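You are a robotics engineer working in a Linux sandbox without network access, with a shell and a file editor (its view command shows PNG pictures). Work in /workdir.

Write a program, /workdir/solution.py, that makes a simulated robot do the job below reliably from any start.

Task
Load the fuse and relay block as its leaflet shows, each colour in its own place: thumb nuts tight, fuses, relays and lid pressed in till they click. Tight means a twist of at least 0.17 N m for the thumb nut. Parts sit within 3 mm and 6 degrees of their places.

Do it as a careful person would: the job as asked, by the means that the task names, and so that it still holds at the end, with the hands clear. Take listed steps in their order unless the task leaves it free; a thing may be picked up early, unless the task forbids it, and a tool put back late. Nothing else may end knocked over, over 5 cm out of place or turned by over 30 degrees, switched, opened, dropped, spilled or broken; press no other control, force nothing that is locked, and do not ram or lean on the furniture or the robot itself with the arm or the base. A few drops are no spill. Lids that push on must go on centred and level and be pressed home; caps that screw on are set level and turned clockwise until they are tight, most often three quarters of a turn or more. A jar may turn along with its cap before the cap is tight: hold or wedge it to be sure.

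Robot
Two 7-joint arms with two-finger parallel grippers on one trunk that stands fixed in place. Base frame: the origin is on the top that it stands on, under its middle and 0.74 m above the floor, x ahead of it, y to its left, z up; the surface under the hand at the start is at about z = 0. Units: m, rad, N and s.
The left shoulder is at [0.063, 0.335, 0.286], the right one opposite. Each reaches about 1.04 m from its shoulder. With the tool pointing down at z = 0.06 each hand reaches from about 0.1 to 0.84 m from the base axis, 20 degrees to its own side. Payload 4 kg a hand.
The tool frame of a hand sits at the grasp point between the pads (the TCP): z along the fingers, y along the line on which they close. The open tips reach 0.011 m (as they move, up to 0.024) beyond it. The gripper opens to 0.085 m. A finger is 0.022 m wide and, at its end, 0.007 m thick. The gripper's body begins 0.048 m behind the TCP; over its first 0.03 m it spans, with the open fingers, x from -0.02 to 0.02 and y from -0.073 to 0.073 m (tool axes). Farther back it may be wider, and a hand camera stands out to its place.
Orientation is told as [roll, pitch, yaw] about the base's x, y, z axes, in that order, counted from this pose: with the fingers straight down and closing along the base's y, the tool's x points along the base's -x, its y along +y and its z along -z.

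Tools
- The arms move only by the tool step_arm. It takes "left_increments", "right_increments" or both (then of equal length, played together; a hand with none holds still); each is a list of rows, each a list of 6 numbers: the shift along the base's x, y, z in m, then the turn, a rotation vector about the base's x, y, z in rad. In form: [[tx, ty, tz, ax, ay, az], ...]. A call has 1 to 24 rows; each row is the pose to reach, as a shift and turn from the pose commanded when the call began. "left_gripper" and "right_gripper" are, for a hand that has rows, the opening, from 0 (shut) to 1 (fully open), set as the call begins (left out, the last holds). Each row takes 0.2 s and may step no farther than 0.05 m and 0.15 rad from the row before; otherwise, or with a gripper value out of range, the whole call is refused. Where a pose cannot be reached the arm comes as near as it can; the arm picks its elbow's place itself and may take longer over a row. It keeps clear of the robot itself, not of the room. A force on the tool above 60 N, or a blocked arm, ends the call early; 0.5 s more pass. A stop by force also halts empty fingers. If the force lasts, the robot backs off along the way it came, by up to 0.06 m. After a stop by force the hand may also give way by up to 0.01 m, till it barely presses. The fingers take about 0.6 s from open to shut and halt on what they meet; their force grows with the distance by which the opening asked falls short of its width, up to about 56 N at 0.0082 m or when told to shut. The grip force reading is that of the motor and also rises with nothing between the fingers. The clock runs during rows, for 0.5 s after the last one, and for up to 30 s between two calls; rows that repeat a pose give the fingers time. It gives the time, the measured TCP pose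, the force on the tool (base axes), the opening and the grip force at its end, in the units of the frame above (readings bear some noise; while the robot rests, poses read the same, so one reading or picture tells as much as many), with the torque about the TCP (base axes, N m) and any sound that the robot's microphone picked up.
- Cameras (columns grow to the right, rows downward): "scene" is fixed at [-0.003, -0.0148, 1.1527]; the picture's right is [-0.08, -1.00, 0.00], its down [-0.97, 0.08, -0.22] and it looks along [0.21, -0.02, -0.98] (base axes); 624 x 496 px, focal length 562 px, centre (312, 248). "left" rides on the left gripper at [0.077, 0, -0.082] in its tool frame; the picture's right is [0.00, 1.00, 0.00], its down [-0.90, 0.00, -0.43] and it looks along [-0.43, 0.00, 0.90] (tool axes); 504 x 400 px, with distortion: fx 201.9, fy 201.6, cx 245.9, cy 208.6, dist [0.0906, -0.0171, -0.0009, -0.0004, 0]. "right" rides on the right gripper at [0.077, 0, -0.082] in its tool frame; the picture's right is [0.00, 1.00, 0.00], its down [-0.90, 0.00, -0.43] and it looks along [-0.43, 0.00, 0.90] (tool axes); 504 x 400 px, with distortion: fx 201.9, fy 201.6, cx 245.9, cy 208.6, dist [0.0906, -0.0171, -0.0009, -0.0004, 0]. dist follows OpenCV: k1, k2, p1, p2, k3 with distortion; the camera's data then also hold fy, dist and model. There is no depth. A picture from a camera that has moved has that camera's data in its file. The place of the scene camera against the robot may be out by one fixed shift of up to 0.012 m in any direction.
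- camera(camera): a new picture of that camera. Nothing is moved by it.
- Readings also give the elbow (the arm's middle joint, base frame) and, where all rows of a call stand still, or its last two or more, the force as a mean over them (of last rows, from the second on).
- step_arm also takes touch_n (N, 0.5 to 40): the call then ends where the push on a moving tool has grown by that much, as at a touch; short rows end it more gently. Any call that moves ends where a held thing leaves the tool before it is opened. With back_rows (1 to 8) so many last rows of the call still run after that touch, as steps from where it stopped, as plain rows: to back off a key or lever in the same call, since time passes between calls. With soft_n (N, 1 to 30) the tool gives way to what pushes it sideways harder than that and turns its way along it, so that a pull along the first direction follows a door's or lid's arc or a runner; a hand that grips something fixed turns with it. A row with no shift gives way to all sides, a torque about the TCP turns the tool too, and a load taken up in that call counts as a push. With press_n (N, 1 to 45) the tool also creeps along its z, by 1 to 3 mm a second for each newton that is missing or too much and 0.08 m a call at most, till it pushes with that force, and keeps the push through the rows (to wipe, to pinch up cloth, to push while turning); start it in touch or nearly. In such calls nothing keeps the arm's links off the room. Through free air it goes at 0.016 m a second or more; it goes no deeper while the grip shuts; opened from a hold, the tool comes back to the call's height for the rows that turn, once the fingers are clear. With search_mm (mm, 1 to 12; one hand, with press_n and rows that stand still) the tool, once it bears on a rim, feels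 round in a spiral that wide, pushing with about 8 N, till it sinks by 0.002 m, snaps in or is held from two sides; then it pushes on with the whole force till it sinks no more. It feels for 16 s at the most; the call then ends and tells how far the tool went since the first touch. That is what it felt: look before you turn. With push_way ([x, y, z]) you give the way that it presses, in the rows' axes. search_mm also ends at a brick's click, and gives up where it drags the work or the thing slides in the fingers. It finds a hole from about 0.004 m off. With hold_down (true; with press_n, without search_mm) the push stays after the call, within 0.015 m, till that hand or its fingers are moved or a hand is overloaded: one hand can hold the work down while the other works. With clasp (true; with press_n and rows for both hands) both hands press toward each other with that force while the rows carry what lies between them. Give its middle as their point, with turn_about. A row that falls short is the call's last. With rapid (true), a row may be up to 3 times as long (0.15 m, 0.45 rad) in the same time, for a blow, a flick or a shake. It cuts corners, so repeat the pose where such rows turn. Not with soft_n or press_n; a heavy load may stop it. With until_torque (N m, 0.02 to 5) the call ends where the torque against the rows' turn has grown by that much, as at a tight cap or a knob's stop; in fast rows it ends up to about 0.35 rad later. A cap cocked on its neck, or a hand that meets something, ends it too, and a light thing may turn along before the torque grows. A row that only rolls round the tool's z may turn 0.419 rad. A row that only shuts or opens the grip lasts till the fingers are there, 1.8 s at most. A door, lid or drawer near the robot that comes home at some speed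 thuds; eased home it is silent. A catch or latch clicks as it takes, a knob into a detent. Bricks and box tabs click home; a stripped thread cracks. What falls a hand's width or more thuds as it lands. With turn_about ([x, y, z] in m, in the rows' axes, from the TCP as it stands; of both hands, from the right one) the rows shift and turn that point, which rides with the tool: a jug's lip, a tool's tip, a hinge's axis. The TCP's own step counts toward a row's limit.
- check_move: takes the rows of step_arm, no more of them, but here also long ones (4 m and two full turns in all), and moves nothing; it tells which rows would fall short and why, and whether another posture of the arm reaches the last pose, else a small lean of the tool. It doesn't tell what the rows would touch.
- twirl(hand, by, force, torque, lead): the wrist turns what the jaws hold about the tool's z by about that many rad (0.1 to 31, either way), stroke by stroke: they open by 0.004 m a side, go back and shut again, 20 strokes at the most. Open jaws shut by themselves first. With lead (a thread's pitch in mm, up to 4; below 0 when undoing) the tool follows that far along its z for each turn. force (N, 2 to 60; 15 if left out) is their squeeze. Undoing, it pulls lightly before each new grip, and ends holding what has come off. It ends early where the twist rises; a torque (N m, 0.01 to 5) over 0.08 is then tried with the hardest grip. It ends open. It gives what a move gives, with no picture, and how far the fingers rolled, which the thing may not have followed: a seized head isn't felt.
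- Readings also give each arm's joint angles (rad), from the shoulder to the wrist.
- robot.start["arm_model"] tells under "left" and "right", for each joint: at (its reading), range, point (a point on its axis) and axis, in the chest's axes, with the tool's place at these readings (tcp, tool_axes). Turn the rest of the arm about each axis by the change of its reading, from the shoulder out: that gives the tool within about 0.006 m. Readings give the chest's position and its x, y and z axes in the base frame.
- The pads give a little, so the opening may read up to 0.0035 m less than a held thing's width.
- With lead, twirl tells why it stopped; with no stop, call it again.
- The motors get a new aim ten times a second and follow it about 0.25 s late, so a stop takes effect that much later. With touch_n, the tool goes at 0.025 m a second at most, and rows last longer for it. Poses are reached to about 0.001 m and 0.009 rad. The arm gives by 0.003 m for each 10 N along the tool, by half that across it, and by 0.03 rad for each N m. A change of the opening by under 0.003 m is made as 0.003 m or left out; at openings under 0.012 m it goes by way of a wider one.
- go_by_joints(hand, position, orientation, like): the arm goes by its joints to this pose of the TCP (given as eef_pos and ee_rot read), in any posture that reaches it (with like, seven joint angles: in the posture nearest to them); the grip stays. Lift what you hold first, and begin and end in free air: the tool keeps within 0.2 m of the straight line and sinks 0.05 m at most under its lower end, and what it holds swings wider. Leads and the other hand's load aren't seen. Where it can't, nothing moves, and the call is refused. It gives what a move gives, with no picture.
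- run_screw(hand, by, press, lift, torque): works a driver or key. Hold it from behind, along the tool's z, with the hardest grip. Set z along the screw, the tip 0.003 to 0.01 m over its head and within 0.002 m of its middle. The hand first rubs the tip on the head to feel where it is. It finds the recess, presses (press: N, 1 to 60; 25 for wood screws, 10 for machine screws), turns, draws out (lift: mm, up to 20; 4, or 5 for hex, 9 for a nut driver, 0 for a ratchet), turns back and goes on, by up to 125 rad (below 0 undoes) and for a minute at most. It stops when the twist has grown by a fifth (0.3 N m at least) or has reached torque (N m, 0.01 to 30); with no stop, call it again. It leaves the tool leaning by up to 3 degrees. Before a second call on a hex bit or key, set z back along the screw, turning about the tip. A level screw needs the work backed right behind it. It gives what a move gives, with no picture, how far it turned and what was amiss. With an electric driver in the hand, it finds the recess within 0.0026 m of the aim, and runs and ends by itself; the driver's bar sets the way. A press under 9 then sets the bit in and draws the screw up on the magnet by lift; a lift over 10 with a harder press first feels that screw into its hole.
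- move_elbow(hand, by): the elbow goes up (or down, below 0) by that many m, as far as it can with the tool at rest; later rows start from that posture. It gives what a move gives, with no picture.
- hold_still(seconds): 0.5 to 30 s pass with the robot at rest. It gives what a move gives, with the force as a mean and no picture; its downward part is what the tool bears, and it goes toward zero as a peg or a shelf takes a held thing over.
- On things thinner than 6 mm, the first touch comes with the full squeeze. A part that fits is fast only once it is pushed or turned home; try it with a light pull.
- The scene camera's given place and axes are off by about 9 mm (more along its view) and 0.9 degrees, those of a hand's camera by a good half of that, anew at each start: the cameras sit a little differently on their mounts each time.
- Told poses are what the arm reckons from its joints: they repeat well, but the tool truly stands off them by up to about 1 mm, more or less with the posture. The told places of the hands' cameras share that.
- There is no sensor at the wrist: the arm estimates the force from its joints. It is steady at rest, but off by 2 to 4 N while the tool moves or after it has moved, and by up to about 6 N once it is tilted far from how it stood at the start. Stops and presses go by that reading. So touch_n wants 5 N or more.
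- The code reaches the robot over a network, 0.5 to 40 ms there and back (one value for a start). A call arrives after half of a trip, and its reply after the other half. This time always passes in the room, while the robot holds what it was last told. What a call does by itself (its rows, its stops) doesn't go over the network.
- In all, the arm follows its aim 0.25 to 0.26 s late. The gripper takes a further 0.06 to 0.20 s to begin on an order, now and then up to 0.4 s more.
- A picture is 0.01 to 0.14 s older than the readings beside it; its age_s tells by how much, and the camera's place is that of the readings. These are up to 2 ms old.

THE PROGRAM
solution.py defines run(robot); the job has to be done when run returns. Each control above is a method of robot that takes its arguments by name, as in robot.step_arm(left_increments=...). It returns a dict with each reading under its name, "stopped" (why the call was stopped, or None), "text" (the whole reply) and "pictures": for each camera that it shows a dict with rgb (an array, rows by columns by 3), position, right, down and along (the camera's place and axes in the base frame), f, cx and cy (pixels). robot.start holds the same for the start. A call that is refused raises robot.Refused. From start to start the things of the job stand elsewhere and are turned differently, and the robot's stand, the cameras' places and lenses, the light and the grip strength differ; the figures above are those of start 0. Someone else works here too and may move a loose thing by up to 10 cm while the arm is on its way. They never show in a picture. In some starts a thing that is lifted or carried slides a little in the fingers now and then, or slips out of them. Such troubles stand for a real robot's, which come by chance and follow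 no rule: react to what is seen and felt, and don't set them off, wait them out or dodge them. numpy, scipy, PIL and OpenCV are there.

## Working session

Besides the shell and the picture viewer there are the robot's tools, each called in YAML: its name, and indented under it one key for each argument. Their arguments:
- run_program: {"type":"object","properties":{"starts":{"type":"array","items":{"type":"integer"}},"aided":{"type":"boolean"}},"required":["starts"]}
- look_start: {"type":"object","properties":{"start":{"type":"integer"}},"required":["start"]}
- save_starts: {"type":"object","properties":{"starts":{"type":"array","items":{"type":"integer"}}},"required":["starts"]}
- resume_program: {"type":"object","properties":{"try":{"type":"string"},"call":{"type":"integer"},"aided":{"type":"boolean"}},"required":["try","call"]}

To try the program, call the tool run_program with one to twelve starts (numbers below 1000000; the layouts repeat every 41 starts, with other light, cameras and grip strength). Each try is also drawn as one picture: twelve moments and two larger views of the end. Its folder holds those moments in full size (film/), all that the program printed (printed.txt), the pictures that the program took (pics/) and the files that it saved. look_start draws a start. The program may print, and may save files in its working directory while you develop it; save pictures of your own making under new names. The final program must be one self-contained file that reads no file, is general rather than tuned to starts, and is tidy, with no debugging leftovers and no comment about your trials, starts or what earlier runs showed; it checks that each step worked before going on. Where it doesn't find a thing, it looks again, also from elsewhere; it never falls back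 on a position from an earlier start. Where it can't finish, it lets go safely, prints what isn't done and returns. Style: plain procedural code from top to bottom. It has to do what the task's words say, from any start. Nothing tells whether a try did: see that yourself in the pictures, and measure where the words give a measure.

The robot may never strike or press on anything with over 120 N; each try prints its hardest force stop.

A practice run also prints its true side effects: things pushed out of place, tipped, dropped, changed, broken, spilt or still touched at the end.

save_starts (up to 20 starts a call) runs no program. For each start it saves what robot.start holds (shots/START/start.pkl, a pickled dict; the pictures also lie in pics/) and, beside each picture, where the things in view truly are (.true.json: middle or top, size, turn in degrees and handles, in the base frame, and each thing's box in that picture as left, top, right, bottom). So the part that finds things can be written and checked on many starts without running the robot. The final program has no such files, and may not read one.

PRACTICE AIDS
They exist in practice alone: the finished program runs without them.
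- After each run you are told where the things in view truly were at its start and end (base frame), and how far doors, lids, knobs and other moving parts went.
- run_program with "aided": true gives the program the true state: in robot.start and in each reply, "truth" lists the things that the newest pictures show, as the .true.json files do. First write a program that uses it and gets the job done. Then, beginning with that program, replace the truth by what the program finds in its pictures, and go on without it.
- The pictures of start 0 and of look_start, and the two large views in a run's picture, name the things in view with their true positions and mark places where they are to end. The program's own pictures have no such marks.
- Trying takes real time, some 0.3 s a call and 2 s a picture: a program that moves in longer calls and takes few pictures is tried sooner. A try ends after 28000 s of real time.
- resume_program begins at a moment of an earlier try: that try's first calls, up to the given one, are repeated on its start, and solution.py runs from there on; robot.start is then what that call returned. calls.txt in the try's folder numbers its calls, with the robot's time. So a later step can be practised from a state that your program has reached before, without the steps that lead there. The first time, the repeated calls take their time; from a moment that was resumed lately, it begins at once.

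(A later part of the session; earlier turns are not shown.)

```bash
cd /workdir; cat src/55_fit.py src/60_leaflet.py
```

```text
# ---------------------------------------------------------------- finding things

def sight_of(view, points, blockers):
    """The colours that a view shows at these points, and whether they are in plain sight."""
    position, rotation = eye(view)
    pixels = project(view, points)
    plain = sample(unhidden(view), pixels, cv2.INTER_NEAREST) * ((points - position) @ rotation[:, 2] > 0.01)
    low = np.minimum(points.reshape(-1, 3).min(0), position)
    high = np.maximum(points.reshape(-1, 3).max(0), position)
    for a_box in blockers:
        span = np.abs(a_box[1]) @ a_box[2]
        if (a_box[0] + span > low).all() and (a_box[0] - span < high).all():
            plain[plain > 0] = ~crosses(position, points[plain > 0], a_box)
    return sample(evenly_lit(view), pixels), plain.astype(np.float32)


def grey_behind(view, points, rgb, part=None):
    """Where a grey pixel may just as well belong to the block, the robot, the leaflet or the lid."""
    origin = eye(view)[0]
    ends = origin + (points - origin) * (origin[2] / np.maximum(origin[2] - points[..., 2:], 0.01))
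    on_deck = place(invert(block[view["name"]]), origin + (ends - origin) * (1 - DECK_Z / origin[2]))
    x, y = on_deck[..., 0], on_deck[..., 1]
    on_light = (np.abs(x) < DECK_HALF[0] - 0.003) & (np.abs(y) < DECK_HALF[1] - 0.003) & (rgb.mean(-1) < 0.75)
    for px, py, half_x, half_y in POCKETS + [(*np.mean(STUDS, 0), 0.016, 0.042)]:
        on_light &= (np.abs(x - px) > half_x + 0.002) | (np.abs(y - py) > half_y + 0.002)
    boxes = sight_blockers(part, ("lid",))
    return ~on_light & np.any([crosses(origin, ends, (*a_box[:2], a_box[2] + 0.002)) for a_box in boxes], 0)


def sharpness(view, points):
    """1 for a point seen from straight above at 0.2 m, less from farther off or aslant."""
    toward = eye(view)[0] - points
    return 0.2 * toward[..., 2] / (toward * toward).sum(-1)


def overlay(views, points, colours):
    """For each colour, its share at these points as all the views show it together."""
    sums, total = {colour: 0 for colour in colours}, 1e-3
    for view in views:
        rgb, plain = sight_of(view, points, sight_blockers())
        weight = plain * np.clip(sharpness(view, points), 0, 0.7).astype(np.float32) ** 3
        weight *= 1 - 0.9 * glare(rgb)
        total = total + weight
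        for colour in colours:
            share = share_of(colour, rgb) * weight
            if colour in ("black", "grey"):
                share[share > 0] *= ~grey_behind(view, points[share > 0], rgb[share > 0])
            sums[colour] = sums[colour] + share
    return {colour: sums[colour] / total for colour in colours}


def best_views(views, points, count, blockers):
    """The views that show these points best, from ways that differ."""
    middle = points.mean(0)
    scores = np.array([sight_of(view, points, blockers)[1].mean() ** 2 * min(sharpness(view, middle), 1.2) for view in views])
    ways, chosen = unit(np.array([eye(view)[0] for view in views]) - middle), []
    while len(chosen) < count and scores.max() > 0.01:
        chosen.append(views[scores.argmax()])
        scores *= ramp(length(ways - ways[scores.argmax()]), 0, 0.7)
    return chosen


def scorer(part, views, screen, half, blockers, support=0.0):
    """Makes a function that tells, for poses of a thing, how much of the right colour less how much of
    the wrong colour its outline holds, and the outline's area. Both are reckoned on a screen near it."""
    cell, sheets = half / 70, []
    points = plane(screen, half, half, cell)
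    for view in views:
        rgb, plain = sight_of(view, points, blockers)
        shares = [share_of(layer[0] or part["colour"], rgb) for layer in SHAPES[part["kind"]]]
        maps = [(share - 0.5) * plain for share in shares]
        maps[1:] = [0.7 * layer * (1 - shares[0] * (layer < 0)) for layer in maps[1:]]
        if part["colour"] in ("black", "grey"):
            maps[0] *= ~((maps[0] > 0) & grey_behind(view, points, rgb, part))
        else:
            maps[0] *= 1 - 0.8 * glare(rgb) * (maps[0] < 0)
        if part["kind"] == "fuse":
            maps[1] *= ~((maps[1] > 0) & grey_behind(view, points, rgb, part))
        sums = [(np.cumsum(layer, 1) - layer / 2).astype(np.float32) for layer in maps]
        toward = (eye(view)[0] - screen[0]) @ screen[1]
        sheets.append((toward, sums, min(abs(toward[2]) / (toward @ toward), 7)))
    along = (np.arange(8 if half < 0.1 else 24)[:, None] + 0.5) / (8 if half < 0.1 else 24)

    def score(poses):
        right = area = 0
        for layer, (corner_points, edges, faces) in enumerate(meshes(part["kind"])):
            world = place(poses, corner_points)
            world[..., 2] = np.maximum(world[..., 2], support)
            local = (world - screen[0]) @ screen[1]
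            for origin, sums, weight in sheets:
                flat = origin[:2] + (local[..., :2] - origin[:2]) * origin[2] / (origin[2] - local[..., 2:])
                flat = np.clip(flat[..., ::-1] / cell + 70, 0, 140).astype(np.float32)
                start, way = flat[:, edges[:, 0]], flat[:, edges[:, 1]] - flat[:, edges[:, 0]]
                pixels = (start[:, :, None] + along.astype(np.float32) * way[:, :, None]).reshape(len(flat), -1, 2)
                inside = (sample(sums[layer], pixels).reshape(len(flat), len(edges), -1).mean(2) * way[..., 1]) @ faces.T
                sizes = ((start[..., 0] + way[..., 0] / 2) * way[..., 1]) @ faces.T
                right = right + weight * (inside * np.sign(sizes)).sum(1)
                area = area + weight * np.abs(sizes).sum(1) * (0.35 if layer else 0.5)
        scale = cell ** 2 / sum(sheet[2] for sheet in sheets)
        return right * scale, area * scale

    return score


def improve(score, poses, spread, keep=(8, 4, 2, 1), settle=None):
    """Climbs from the best of the poses by ever smaller random changes. The spread is a matrix whose
    rows are the changes allowed, each a shift and a turn. Gives the best pose, its score and its fill."""
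    settle = settle or (lambda tried: tried)
    weights, poses = np.log(8.5 / np.arange(1, 9)), settle(poses)
    for stage, count in enumerate(keep):
        poses = pick_out(poses, np.argsort(-score(poses)[0])[:count])
        count = len(poses[0])
        for size in 0.78 ** np.arange(3 * stage, 3 * stage + (3 if count > 1 else 5)):
            changes = RANDOM.normal(size=(count, 16, len(spread))) @ spread * size
            changes = np.concatenate([changes, -changes], 1)
            tried = moved((np.repeat(poses[0], 32, 0), np.repeat(poses[1], 32, 0)), changes.reshape(-1, 6))
            best = np.argsort(-score(settle(tried))[0].reshape(count, 32))[:, :8]
            poses = settle(moved(poses, weights @ changes[np.arange(count)[:, None], best] / weights.sum()))
    right, area = score(poses)
    return pick_out(poses, 0), right[0], right[0] / max(area[0], 1e-9)


def support_at(position):
    """The height of what lies under a place: the top, a rack, the lid or the block."""
    boxes = fixtures["block"][1::2] + [part_boxes(part)[0] for part in parts if part["kind"] in ("rack", "lid") and part["pose"]]
    return max([0] + [middle[2] + half[2] for middle, rotation, half in boxes
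                      if (np.abs((position - middle) @ rotation) < half)[:2].all()])


def neighbours(part, position):
    return sight_blockers(part) + [part_boxes(other)[0] for other in parts if other is not part and other["pose"]
                                   and 0.012 < length(other["pose"][0] - position) < 0.07]


def spread_for(kind):
    size = length(part_outline(kind)).max()
    return size, np.diag([0.002 + size / 50] * 3 + [0.003 / size + 0.02] * 3)


def may_lean(part, pose):
    outline = place(pose, part_outline(part["kind"]))
    return any(box_distance(outline, a_box).min() < 0.004 for a_box in sight_blockers(part) + obstacles(part))


def fit_thing(part, views, position, reach=0.004):
    """The pose of a thing near a position: (pose, score, fill). It lies in its usual way, unless it fits
    clearly better on another side, standing in a slot or leaning on a neighbour."""
    kind = part["kind"]
    size, spread = spread_for(kind)
    support = support_at(position) if size < 0.1 else 0
    position = np.r_[position[:2], max(position[2], support + 0.009)]
    blockers = neighbours(part, position)
    views = best_views(views, position + corners(size * np.array([0.6, 0.6, 0.1])), 4, blockers)
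    if not views:
        return None, 0, 0
    score = scorer(part, views, (position, np.eye(3)), 1.5 * size + 0.022 + reach, blockers, support)

    def resting_at(level):
        return lambda poses: resting(kind, poses[0][:, 0], poses[0][:, 1], poses[1], level)

    def lying_on(sides, level):
        dx, dy, yaw, side = combinations([-reach, 0, reach], [-reach, 0, reach], np.arange(24) * np.pi / 12, range(len(sides)))
        poses = position + np.stack([dx, dy, 0 * dx], 1), about_z(yaw) @ sides[side]
        return improve(score, poses, spread[[0, 1, 5]], settle=resting_at(level))

    fits = [(1.0, lying_on(SIDES[kind][:1], support))]
    if size < 0.1 and fits[0][1][2] > 0.1:
        fits.append((0.95 if part.get("dropped") else 0.86, lying_on(SIDES[kind][1:], support)))
        if support or may_lean(part, fits[0][1][0]):
            starts = joined(*[moved(fit[0], RANDOM.normal(size=(150, 6)) @ spread * 2) for _, fit in fits])
            fits.append((0.86, improve(score, starts, spread[[0, 1, 3, 4, 5]], settle=resting_at(support))))
        if support and kind in PLUGS:
            fits.append((1.0, lying_on(UPRIGHT[None], support - PIN_LENGTH)))
    pose, right, fill = max(fits, key=lambda entry: entry[0] * entry[1][1])[1]
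    if size < 0.1:
        around = score((pose[0] + about_z(np.arange(8) * np.pi / 4) @ X * 0.026, np.repeat([pose[1]], 8, 0)))
        blend = max(np.sort(around[0] / around[1])[-3], 0)
        right, fill = right * (1 - blend), fill - blend
    return pose, right, fill


def refit(part, view):
    """A thing's pose by a single close view, with its tilt as it is known. Gives the pose and its fill."""
    size, spread = spread_for(part["kind"])
    position, rotation = part["pose"]
    spread = spread[[0, 1] if part["kind"] == "thumb nut" and abs(rotation[2, 2]) > 0.95 else [0, 1, 5]]
    score = scorer(part, [view], (position, np.eye(3)), 1.5 * size + 0.02, neighbours(part, position),
                   support_at(position) if size < 0.1 else 0)
    starts = moved(part["pose"], RANDOM.normal(size=(60, len(spread))) @ spread)
    return improve(score, starts, spread * 0.6, (3, 2, 1, 1))[::2]


def peaks(share, points, size, count):
    """The patches of this size in a map that stand out most from their surroundings: (strength, middle)."""
    cells = int(size / length(points[0, 1] - points[0, 0])) | 1
    full = cv2.GaussianBlur(cv2.blur(share, (cells, cells)) - cv2.blur(share, (4 * cells + 1,) * 2), (0, 0), cells / 6)
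    full, found = full * on_top(points), []
    while len(found) < count and full.max() > 0.12:
        row, column = np.unravel_index(full.argmax(), full.shape)
        found.append((full.max(), points[row, column]))
        cv2.circle(full, (int(column), int(row)), int(1.3 * cells), 0, -1)
    return found


def on_top(points, margin=0.015):
    local = place(invert(block["left"]), points)
    return (np.abs(local[..., 0] - 0.025) < 0.395 - margin) & (np.abs(local[..., 1]) < 0.6 - margin)


def search(wanted, views, middle, half, heights=(0.009, 0.02)):
    """Gives poses to those of the wanted things that the views show within a rectangle."""
    sorts = sorted({(part["kind"], part["colour"]) for part in wanted})
    grids = [plane((middle * [1, 1, 0] + height * Z, np.eye(3)), *half, 0.003) for height in heights]
    maps, found = [overlay(views, points, {colour for _, colour in sorts}) for points in grids], []
    for kind, colour in sorts:
        size = 0.8 * np.sort(np.ptp(meshes(kind)[0][0], axis=0))[1]
        alike = [part for part in parts if part["colour"] == colour]
        spots = [peak for points, shares in zip(grids, maps) for peak in peaks(shares[colour], points, size, len(alike) + 1)]
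        taken = [part["pose"][0] for part in alike if part["pose"]]
        for _, spot in sorted(spots, key=lambda peak: -peak[0]):
            if all(length(spot - other) > size for other in taken):
                taken.append(spot)
                stand_in = {"kind": kind, "colour": colour, "dropped": any(part.get("dropped") for part in alike)}
                found.append((*fit_thing(stand_in, views, spot), kind, colour))
    for pose, _, fill, kind, colour in sorted(found, key=lambda entry: -entry[1]):
        part = next((p for p in wanted if (p["kind"], p["colour"], p["pose"]) == (kind, colour, None)), None)
        if part and fill > 0.3 and all(length(pose[0] - other["pose"][0]) > 0.017 for other in parts if other["pose"]):
            part["pose"] = pose
# ---------------------------------------------------------------- the leaflet

def usual_board(frame):
    slope = turn(-LEAFLET_SLOPE * Y)
    return chain(frame, (0.2 * X + LEAFLET_LENGTH / 2 * slope[:, 0], slope))


def find_leaflet(views):
    """The pose of the leaflet's board, which leans behind the block; its stand becomes a fixture."""
    fixtures.pop("leaflet", None)
    guess = usual_board(block["left"])
    lower_half = place(guess, np.array([(x, y, 0) for x in (-0.15, -0.1, -0.05) for y in np.linspace(-0.22, 0.22, 7)]))
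    chosen = sum([best_views(views, lower_half[lower_half @ Y * side > guess[0][1] * side], 3, sight_blockers())
                  for side in (-1, 1)], [])
    score = scorer({"kind": "leaflet", "colour": "grey"}, chosen, guess, 0.3, sight_blockers())
    spread = np.diag([0.012, 0.012, 0, 0, 0, 0.04])[[0, 1, 5]]
    board = improve(score, moved(guess, RANDOM.normal(size=(200, 3)) @ spread * 2), spread)[0]
    set_leaflet_boxes(board)
    return board


def set_leaflet_boxes(board):
    half = np.array([LEAFLET_LENGTH, LEAFLET_WIDTH]) / 2 + 0.003
    foot = board[0] - LEAFLET_LENGTH / 2 * board[1][:, 0], board[1] @ turn(LEAFLET_SLOPE * Y)
    fixtures["leaflet"] = [box(board, (0, 0, -0.047), (*half, 0.05)), box(foot, (0.11, 0, 0), (0.1, half[1], 0.012))]


def plan_colours(view, board):
    """Finds the leaflet's drawing of the loaded block from above, and reads the colour in each pocket."""
    cell = 0.0008
    rgb, plain = sight_of(view, plane(board, LEAFLET_LENGTH / 2, LEAFLET_WIDTH / 2, cell), [])
    vivid = np.minimum(tints(rgb)[1], 0.5) * plain
    spots, best = POCKETS + [(*np.mean(STUDS, 0), 0.011, 0.036)], (0.45, None)
    for scale, yaw in itertools.product(np.arange(0.3, 0.56, 0.015), np.radians([-3, -1.5, 0, 1.5, 3])):
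        points = plane(flat_pose(0, 0, -yaw), *DECK_HALF, cell / scale)
        patches = [(np.abs(points[..., :2] - spot[:2]) < spot[2:]).all(2) for spot in spots]
        drawing = np.sum(patches, 0, np.float32)
        fit = cv2.matchTemplate(vivid, drawing, cv2.TM_CCOEFF_NORMED)
        fit *= cv2.matchTemplate(1 - plain, np.ones_like(drawing), cv2.TM_CCORR) < 0.5
        row, column = np.unravel_index(fit.argmax(), fit.shape)
        window = slice(row, row + points.shape[0]), slice(column, column + points.shape[1])
        if fit.max() > best[0]:
            best = fit.max(), np.array([np.median(rgb[window][patch], 0) for patch in patches[:-1]])
    if best[1] is None:
        return None
    hue, saturation, _ = tints(best[1])
    colours = []
    for pockets, stock in ((slice(0, 8), FUSE_COLOURS * 2), (slice(8, None), RELAY_COLOURS * 2)):
        likeness = np.array([ramp(saturation, 0.2, 0.08) if colour == "black" else ramp(saturation, 0.08, 0.2)
                             * ramp(np.abs((hue - HUES[colour][0] + 180) % 360 - 180), 45, 10) for colour in stock]).T[pockets]
        rows, chosen = linear_sum_assignment(-likeness)
        if likeness[rows, chosen].min() < 0.4:
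            return None
        colours += [stock[k] for k in chosen]
    return colours


def read_leaflet(robot, board):
    """The colours that the leaflet asks for, pocket by pocket; None if no picture shows them."""
    corner = place(board, np.array([[-0.3 * LEAFLET_LENGTH, -LEAFLET_WIDTH / 3, 0]]))[0]
    facing = np.arctan2(board[1][1, 2], board[1][0, 2])
    for distance in (0.17, 0.21, 0.15, 0.26):
        bearing, elevation, spin = combinations(facing + np.array([0, -0.5, 0.5]), np.radians([62, 50, 40]), [0, np.pi])
        for hand in sorted(HANDS, key=lambda name: length(shoulder[name] - corner)):
            poses = free_for_looking(hand, looking_at(corner, distance, bearing, elevation, spin))
            slant = length(unit(chain(poses, (CAMERA_IN_TOOL, CAMERA_AXES))[0] - corner) - board[1][:, 2])
            for k in np.argsort(slant + strain(hand, poses))[:2]:
                if reach_out(robot, hand, pick_out(poses, k), FULL_OPENING):
                    colours = plan_colours(snap(robot, hand), board)
                    if colours:
                        return colours
    return None
```

```bash
cd /workdir; cat src/65_grips.py src/70_handling.py
```

```text
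# ---------------------------------------------------------------- choosing grips

@functools.cache
def grips(kind):
    """Ways to hold a kind of thing, as a table of arrays: the tool's pose in the thing's frame, the width
    held, a value for how well the pads bear, and a number shared by grips of the same orientation."""
    groups = []
    for frame, middle, half in GRIP_FACES[kind]:
        half = np.array(half) / 1000
        face = plane((np.zeros(3), ON_ITS_EDGE), half[0] - 0.0003, half[2] - 0.0003, 0.0008).reshape(-1, 3)
        across, depth = combinations(np.arange(-8, 9) * 0.002, np.arange(-6, 16) * 0.001)
        for angle, flip in itertools.product(np.radians(np.arange(0, 360, 15)), (0, np.pi)):
            rotation = turn(angle * Y) @ TOOL_DOWN @ about_z(flip)
            x, _, z = (face @ rotation).T
            area = ((np.abs(x - across[:, None]) < 0.011) & (z < depth[:, None])).mean(1) * 4 * half[0] * half[2]
            tcp = np.stack([across, 0 * across, depth - tip_reach(2 * half[1])], 1)
            groups.append(among({
                "position": tcp @ (frame @ rotation).T + np.array(middle) / 1000,
                "rotation": np.repeat([frame @ rotation], len(area), 0),
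                "width": np.full(len(area), 2 * half[1]), "sort": np.full(len(area), len(groups)),
                "endwise": np.full(len(area), frame is ON_ITS_EDGE and kind in PLUGS),
                "value": 3 * np.sqrt(ramp(area, 3e-5, 2e-4)) - 40 * np.abs(across) - 2 * (frame is ON_ITS_EDGE),
            }, area > 4e-5))
    return {name: np.concatenate([group[name] for group in groups]) for name in groups[0]}


def among(table, index):
    return {name: values[index] for name, values in table.items()}


def valued(table, change):
    """The grips with their values changed, without those that have become impossible."""
    return among(dict(table, value=table["value"] + change), np.isfinite(table["value"] + change))


def best_of_each_sort(table, count):
    order = np.argsort(-table["value"])
    order = order[np.sort(np.unique(table["sort"][order], return_index=True)[1])]
    return [among(table, k) for k in order[:count]]


def tools_for(pose, grip):
    return chain(pose, (grip["position"], grip["rotation"]))


def off_the_top(pose, table):
    """The grips that come from above and keep the fingertips off the top, with the thing at this pose."""
    position, rotation = tools_for(pose, table)
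    x, y, z = rotation[:, 2].T
    tips = position[:, 2] + tip_reach(table["width"]) * z - 0.011 * np.abs(x) - (table["width"] / 2 + 0.012) * np.abs(y)
    palm = position[:, 2] - 0.094 * z - np.maximum(0.046 * x, -0.09 * x) - 0.017
    usable = (tips > 0.0012) & (palm > 0) & (z < -0.2) & (np.abs(y) < np.where(table["endwise"], 0.12, 0.55))
    return among(table, usable)


def room(tools, widths, boxes):
    """How much room the hand has at each pose, opened so wide, and on its way down to it."""
    least = np.zeros(len(tools[0]))
    for width in np.unique(widths):
        each, balls = np.flatnonzero(np.broadcast_to(widths, least.shape) == width), hand_balls(width)
        for some in np.array_split(each, len(each) // 400 + 1) if len(each) else []:
            poses = pick_out(tools, some)
            least[some] = np.minimum(clearance(None, poses, balls, boxes, -0.006),
                                     clearance(None, shifted(poses, HOVER * Z), balls[balls[:, 3] > 0.02], boxes))
    return least


def tightness(least):
    return np.where(least > 0.0008, 2.5 * ramp(least, 0.006, 0.0008), np.inf)


def fitting_grips(part, pose, seat):
    """Per hand, the grips that can take a thing from the top at this pose and set it into the block."""
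    kind = part["kind"]
    table = off_the_top(pose, grips(kind))
    lean = np.arccos(np.clip(-table["rotation"][:, 2, 2], -1, 1))
    if kind in PLUGS:
        table = valued(table, np.where(lean < 0.8, -ramp(lean, 0.55, 0.8), -np.inf))
    else:
        tips = table["position"] + tip_reach(table["width"])[:, None] * table["rotation"][:, :, 2]
        table = among(table, (lean < 0.01) & (length(tips - GRIP_DEPTH[kind] * Z) < 0.0005))
    table = among(table, np.tile(np.arange(len(table["value"])), 2))
    table["turn"] = np.repeat([0, np.pi], len(table["value"]) // 2)
    table["sort"] = 2 * table["sort"] + (table["turn"] > 0)
    tools = tools_for(chain(seat, (np.zeros(3), about_z(table["turn"]))), table)
    cost = 0.3 * tightness(room(tools, table["width"] + 0.007, obstacles(part)))
    return {hand: valued(table, -cost - strain(hand, tools)) for hand in HANDS} if len(cost) else {}


def with_gaps(part, pose, table, gaps):
    """The grips that fit between the thing's neighbours, each with the best gap for the open fingers."""
    tools, boxes = tools_for(pose, table), obstacles(part)
    costs = np.full((len(gaps), len(table["value"])), np.inf)
    for k, gap in enumerate(gaps):
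        left = costs.min(0) > 250 * (0.008 - gap)
        costs[k, left] = tightness(room(pick_out(tools, left), table["width"][left] + 2 * gap, boxes)) + 250 * (0.008 - gap)
    return valued(dict(table, gap=np.array(gaps)[costs.argmin(0)]), -costs.min(0))


def within_reach(hand, pose, table):
    return valued(table, -strain(hand, tools_for(pose, table))) if len(table["value"]) else table


def direct_plans(part, seat):
    """Plans that take a thing from where it lies straight into the block, the best first."""
    plans = []
    for hand, table in fitting_grips(part, part["pose"], seat).items():
        table = with_gaps(part, part["pose"], within_reach(hand, part["pose"], table), (0.008, 0.005))
        plans += [dict(grip, hand=hand) for grip in best_of_each_sort(table, 4)]
    return sorted(plans, key=lambda plan: -plan["value"])


def set_down_turns(part):
    """The turns with which a thing may be set down, the best first: in its usual way, tipped toward
    that as far as a single grip allows, or else on the side that it lies on."""
    up = part["pose"][1][2]
    if part["kind"] in PLUGS:
        turns = [ON_ITS_FACE, ON_ITS_FACE @ about_z(np.pi)][::1 if up[0] > 0 else -1]
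    else:
        ways = [unit(up * [1, 1, 0])] if part["kind"] == "thumb nut" and abs(up[2]) < 0.9 else [X, -X]
        turns = [UPRIGHT] + [turn(angle * np.cross(way, Z)) for angle in np.radians([30, 60, 75, 105]) for way in ways
                             if np.cos(angle) > up[2] + 0.3]
    return turns + ([] if part["laid_out"] else [part["pose"][1]])


def bare_spots(part):
    """Places on the top with room for this thing, however it is turned."""
    size = spread_for(part["kind"])[0]
    points = plane(shifted(block["left"], 0.05 * X + 0.005 * Z), 0.28, 0.52, 0.04).reshape(-1, 3)
    space = np.min([box_distance(points, a_box) for a_box in obstacles(part) + sight_blockers(part)], 0)
    return points[(space > min(size + 0.018, 0.15)) & on_top(points, min(size + 0.05, 0.13))]


def free_spots(part, seat):
    """Places and yaws from which a thing could go straight into the block, with their values."""
    kind, boxes, points = part["kind"], obstacles(part), bare_spots(part)
    spot, yaws = combinations(np.arange(len(points)), np.arange(12) * np.pi / 6)
    poses = resting(kind, points[spot, 0], points[spot, 1], about_z(yaws) @ SIDES[kind][0])
    values = np.full(len(spot), -np.inf)
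    for hand, table in fitting_grips(part, resting(kind, 0, 0, SIDES[kind][0]), seat).items():
        for grip in best_of_each_sort(table, 2):
            tools = tools_for(poses, grip)
            value = grip["value"] - 2 * strain(hand, tools)
            left = value > np.maximum(values, value.max() - 3)
            value[left] -= 2 * tightness(room(pick_out(tools, left), grip["width"] + 0.024, boxes))
            values[left] = np.maximum(values[left], value[left])
    return points[spot], yaws, values


def staging_plans(part, seat):
    """Plans that lay a thing out on the bare top, ready to go into the block, the best first."""
    points, yaws, values = free_spots(part, seat)
    values = values - length(points - part["pose"][0]) - 2 * length(points - seat[0]) + RANDOM.uniform(0, 0.3, len(values))
    spots = np.argsort(-values)[:min(np.isfinite(values).sum(), 400)]
    pose, plans = part["pose"], []
    for side in set_down_turns(part) if len(spots) else []:
        poses = resting(part["kind"], points[spots, 0], points[spots, 1], about_z(yaws[spots]) @ side)
        table = off_the_top(pose, off_the_top(pick_out(poses, 0), grips(part["kind"])))
        table = valued(table, -1.5 * (1 + tools_for(pose, table)[1][:, 2, 2]))
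        table = with_gaps(part, pose, table, (0.008, 0.005, 0.003))
        for hand in HANDS:
            for grip in best_of_each_sort(within_reach(hand, pose, table), 4):
                tools = tools_for(poses, grip)
                total = grip["value"] + values[spots] - strain(hand, tools)
                best = np.argsort(-total)[:40]
                total = total[best] - tightness(room(pick_out(tools, best), grip["width"] + 0.012, obstacles(part)))
                if grip["value"] > POOR_GRIP and np.isfinite(total.max()):
                    plans.append(dict(grip, hand=hand, value=total.max(), spot=pick_out(poses, best[total.argmax()])))
        if plans:
            break
    return sorted(plans, key=lambda plan: -plan["value"])


def nudge_plan(part):
    """The best way to push a thing toward open space with the shut fingertips: hand, tool pose and stroke."""
    middle, outline, boxes = part["pose"][0], place(part["pose"], part_outline(part["kind"])), obstacles(part)
    heading, yaw, lean, height, far = combinations(np.radians(np.arange(0, 360, 15)), np.arange(4) * np.pi / 2, [-0.3, 0, 0.3],
                                                   support_at(middle) + np.array([0.0025, 0.012]), [0.035, 0.06, 0.1])
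    way = about_z(heading) @ X
    rotation = about_z(heading) @ turn(np.outer(lean, X)) @ about_z(yaw) @ TOOL_DOWN
    height = height + 0.011 * np.abs(lean)
    behind = np.where(outline[:, 2:] > height + 0.003, (middle - outline) @ way.T, 0).max(0)
    tips = middle * [1, 1, 0] - (behind[:, None] + 0.014) * way + np.outer(height, Z)
    tools, strokes = (tips - tip_reach(0) * rotation[:, :, 2], rotation), (far[:, None] + 0.004) * way
    path = outline + np.multiply.outer(np.linspace(0, 1, 9), far[:, None] * way)[:, :, None]
    near = [a_box for a_box in boxes + sight_blockers(part) if box_distance(middle, a_box) < 0.17]
    space = np.min([box_distance(path, a_box).min(-1) for a_box in near] + [np.ones(path.shape[:2])], 0)
    cost = np.where((behind > 0.003) & (space.min(0) > min(space[0, 0], 0) - 0.0015) & on_top(middle + strokes, 0.06),
                    3 * ramp(space[-1], 0.03, 0) + 8 * far + np.abs(lean) + 40 * height, np.inf)
    left = np.isfinite(cost)
    cost[left] += tightness(np.min([room(shifted(pick_out(tools, left), share * strokes[left]), 0.0, boxes)
                                    for share in np.linspace(0, 1, 5)], 0))
    costs = {hand: cost + np.maximum(strain(hand, tools), strain(hand, shifted(tools, strokes))) for hand in HANDS}
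    hand = min(HANDS, key=lambda name: costs[name].min())
    k = costs[hand].argmin()
    return (hand, pick_out(tools, k), strokes[k]) if np.isfinite(costs[hand][k]) else None
# ---------------------------------------------------------------- taking things and setting them down

def lose(part, near, dropped=False):
    part.update(pose=None, near=near, dropped=dropped or part["dropped"], laid_out=False)


def close_ups(robot, target, count):
    """Pictures of a place from nearby, from ways that differ."""
    circle = np.radians(np.arange(0, 360, 30)) + RANDOM.uniform(0, 0.5)
    bearing, elevation, spin, distance = combinations(circle, np.radians([50, 65, 80]), [0, np.pi], [0.19, 0.25])
    candidates = looking_at(target, distance, bearing, elevation, spin)
    points = plane((target, np.eye(3)), 0.04, 0.04, 0.02).reshape(-1, 3)
    poses = {hand: free_for_looking(hand, candidates) for hand in HANDS}
    quality = {hand: np.sqrt(sight_quality(poses[hand], points)).mean(1) / (1 + strain(hand, poses[hand]))
               for hand in HANDS if len(poses[hand][0])}
    if not quality:
        return []
    hand, views = max(quality, key=lambda name: np.sort(quality[name])[-12:].sum()), []
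    ways = unit(chain(poses[hand], (CAMERA_IN_TOOL, CAMERA_AXES))[0] - target)
    for _ in range(count + 2):
        k = int(quality[hand].argmax())
        quality[hand] *= ramp(length(ways - ways[k]), 0, 0.8)
        if len(views) < count and reach_out(robot, hand, pick_out(poses[hand], k), FULL_OPENING):
            views.append(snap(robot, hand))
    return views


def look_closer(robot, part):
    pose, _, fill = fit_thing(part, close_ups(robot, part["pose"][0], 3), part["pose"][0])
    if fill > 0.3:
        part["pose"] = pose


def look_for(robot, part):
    """Looks for a thing that isn't where it was: close by, and then all over the top."""
    heights = SEARCH_HEIGHTS.get(part["kind"], (0.009, 0.02, 0.03, 0.054))
    if part.get("near") is not None:
        near = part.pop("near") * [1, 1, 0]
        near = near + (support_at(near) + 0.015) * Z
        reach = 0.14 + spread_for(part["kind"])[0]
        search([part], close_ups(robot, near, 3), near, (reach, reach), heights)
    if not part["pose"]:
        for hand in HANDS:
            park(robot, hand)
        middle = block["left"][0] + 0.025 * X
        search([part], survey(robot, middle, (0.36, 0.66), 0.006), middle, (0.39, 0.59), heights)
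        part["roughly"] = True
    if part["pose"] and (part.pop("roughly", False) or part["dropped"]):
        look_closer(robot, part)


def still_there(part, view):
    """Checks a thing's pose in a close view, and improves it."""
    pose, fill = refit(part, view)
    shift, angle = gap_between(pose, part["pose"])
    if fill > 0.04 and shift < 0.006 and angle < 0.25:
        part["pose"] = pose
        return True
    lose(part, part["pose"][0])
    return False


def rise(robot, hand, height, width=None):
    return go_straight(robot, hand, shifted(tool_pose(hand), height * Z), width, pace=0.02)


def lower(robot, hand, goal, pace=0.003):
    """Lowers the hand to the goal, or till it touches something. Gives how far it stayed above the goal."""
    go_straight(robot, hand, goal, pace=pace, touch_n=7)
    return tool_pose(hand)[0][2] - goal[0][2]


def still_held(robot, hand):
    """Checks the grip. If the thing is gone, it is marked as lost and the hand is drawn up."""
    if -0.0045 < opening(hand) - held[hand]["width"] < 0.004:
        return True
    lose(held.pop(hand)["part"], tool_pose(hand)[0], dropped=True)
    rise(robot, hand, HOVER, opening(hand) + 0.015)
    return False


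def take(robot, part, plan):
    """Goes over a thing, looks at it again, and lifts it. Tells whether it is in the hand."""
    hand, wide, goal = plan["hand"], plan["width"] + 2 * plan["gap"], tools_for(part["pose"], plan)
    if not reach_out(robot, hand, shifted(goal, HOVER * Z), wide, goal) or not still_there(part, snap(robot, hand)):
        return False
    goal = tools_for(part["pose"], plan)
    setbacks.append((hand, goal))
    if room((goal[0][None], goal[1][None]), wide, obstacles(part))[0] < -0.001:
        return False
    go_straight(robot, hand, shifted(goal, HOVER * Z))
    if lower(robot, hand, goal) > 0.003:
        rise(robot, hand, HOVER)
        lose(part, part["pose"][0])
        return False
    if now["stopped"]:
        rise(robot, hand, 0.001)
    set_fingers(robot, hand, 0)
    held[hand] = {"part": part, "pose": invert((plan["position"], plan["rotation"])), "width": plan["width"],
                  "lay": plan["spot"][1] if "spot" in plan else part["pose"][1]}
    part.update(pose=None, laid_out=False)
    if not still_held(robot, hand):
        return False
    rise(robot, hand, HOVER)
    if still_held(robot, hand):
        setbacks.pop()
    return hand in held


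def carry(robot, hand, goal, height):
    """Takes the held thing to so high over the tool pose given. Tells whether it got there."""
    there = travel(robot, hand, shifted(goal, height * Z), None, goal)
    return still_held(robot, hand) and there


def let_go(robot, hand, gap):
    """Opens the fingers and draws them up; the thing is taken to be where the hand had it."""
    entry = held.pop(hand)
    entry["part"]["pose"] = chain(tool_pose(hand), entry["pose"])
    set_fingers(robot, hand, opening(hand) + 2 * gap)
    rise(robot, hand, HOVER)


def set_down(robot, hand, spot):
    """Lays the held thing on the top and sees how it has come to lie. Tells whether the hand is empty."""
    part, goal = held[hand]["part"], chain(spot, invert(held[hand]["pose"]))
    if not carry(robot, hand, goal, HOVER):
        return hand not in held
    lower(robot, hand, shifted(goal, 0.0003 * Z))
    let_go(robot, hand, 0.006)
    part["dropped"] = length(spot[1][2] * [0, 1, 1] if part["kind"] in PLUGS else spot[1][2, :2]) > 0.1
    part["pose"] = spot
    if part["dropped"]:
        lose(part, spot[0])
    else:
        still_there(part, snap(robot, hand))
    part["laid_out"] = True
    return True


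def put_aside(robot, hand):
    """Lays the held thing on a free spot, turned as near to its usual way as the grip allows."""
    entry = held[hand]
    part, grip = entry["part"], dict(zip(("position", "rotation"), invert(entry["pose"])))
    points = bare_spots(part)
    spot, yaws = combinations(np.arange(len(points)), np.arange(12) * np.pi / 6)
    poses = resting(part["kind"], points[spot, 0], points[spot, 1], about_z(yaws) @ entry["lay"])
    tools = tools_for(poses, grip)
    cost = strain(hand, tools) + 3 * length(poses[0] - tool_pose(hand)[0]) + tightness(room(tools, entry["width"] + 0.012, obstacles()))
    for k in np.argsort(cost)[:40:8]:
        if hand in held:
            set_down(robot, hand, pick_out(poses, k))
    if hand in held:
        lower(robot, hand, shifted(tool_pose(hand), -tool_pose(hand)[0][2] * Z))
        let_go(robot, hand, 0.006)
        lose(part, part["pose"][0], dropped=True)


def lay_out(robot, part, seat):
    """Moves a thing to where it can be taken for fitting. Tells whether there was a way to try."""
    plans = staging_plans(part, seat)
    if plans and take(robot, part, plans[0]) and not set_down(robot, plans[0]["hand"], plans[0]["spot"]):
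        put_aside(robot, plans[0]["hand"])
    return bool(plans)


def nudge(robot, part):
    """Pushes a thing that no grip can take toward open space. Tells whether there was a way to try."""
    plan = nudge_plan(part)
    if plan:
        hand, start, stroke = plan
        if reach_out(robot, hand, shifted(start, HOVER * Z), 0.0, start):
            if lower(robot, hand, start) < 0.002:
                go_straight(robot, hand, shifted(start, stroke), pace=0.003, touch_n=9)
            way = tool_pose(hand)[0] - start[0]
            go_straight(robot, hand, shifted(tool_pose(hand), -0.003 * unit(stroke)))
            rise(robot, hand, HOVER)
            lose(part, part["pose"][0] + way, dropped=True)
            setbacks.append((hand, start))
    return bool(plan)
```

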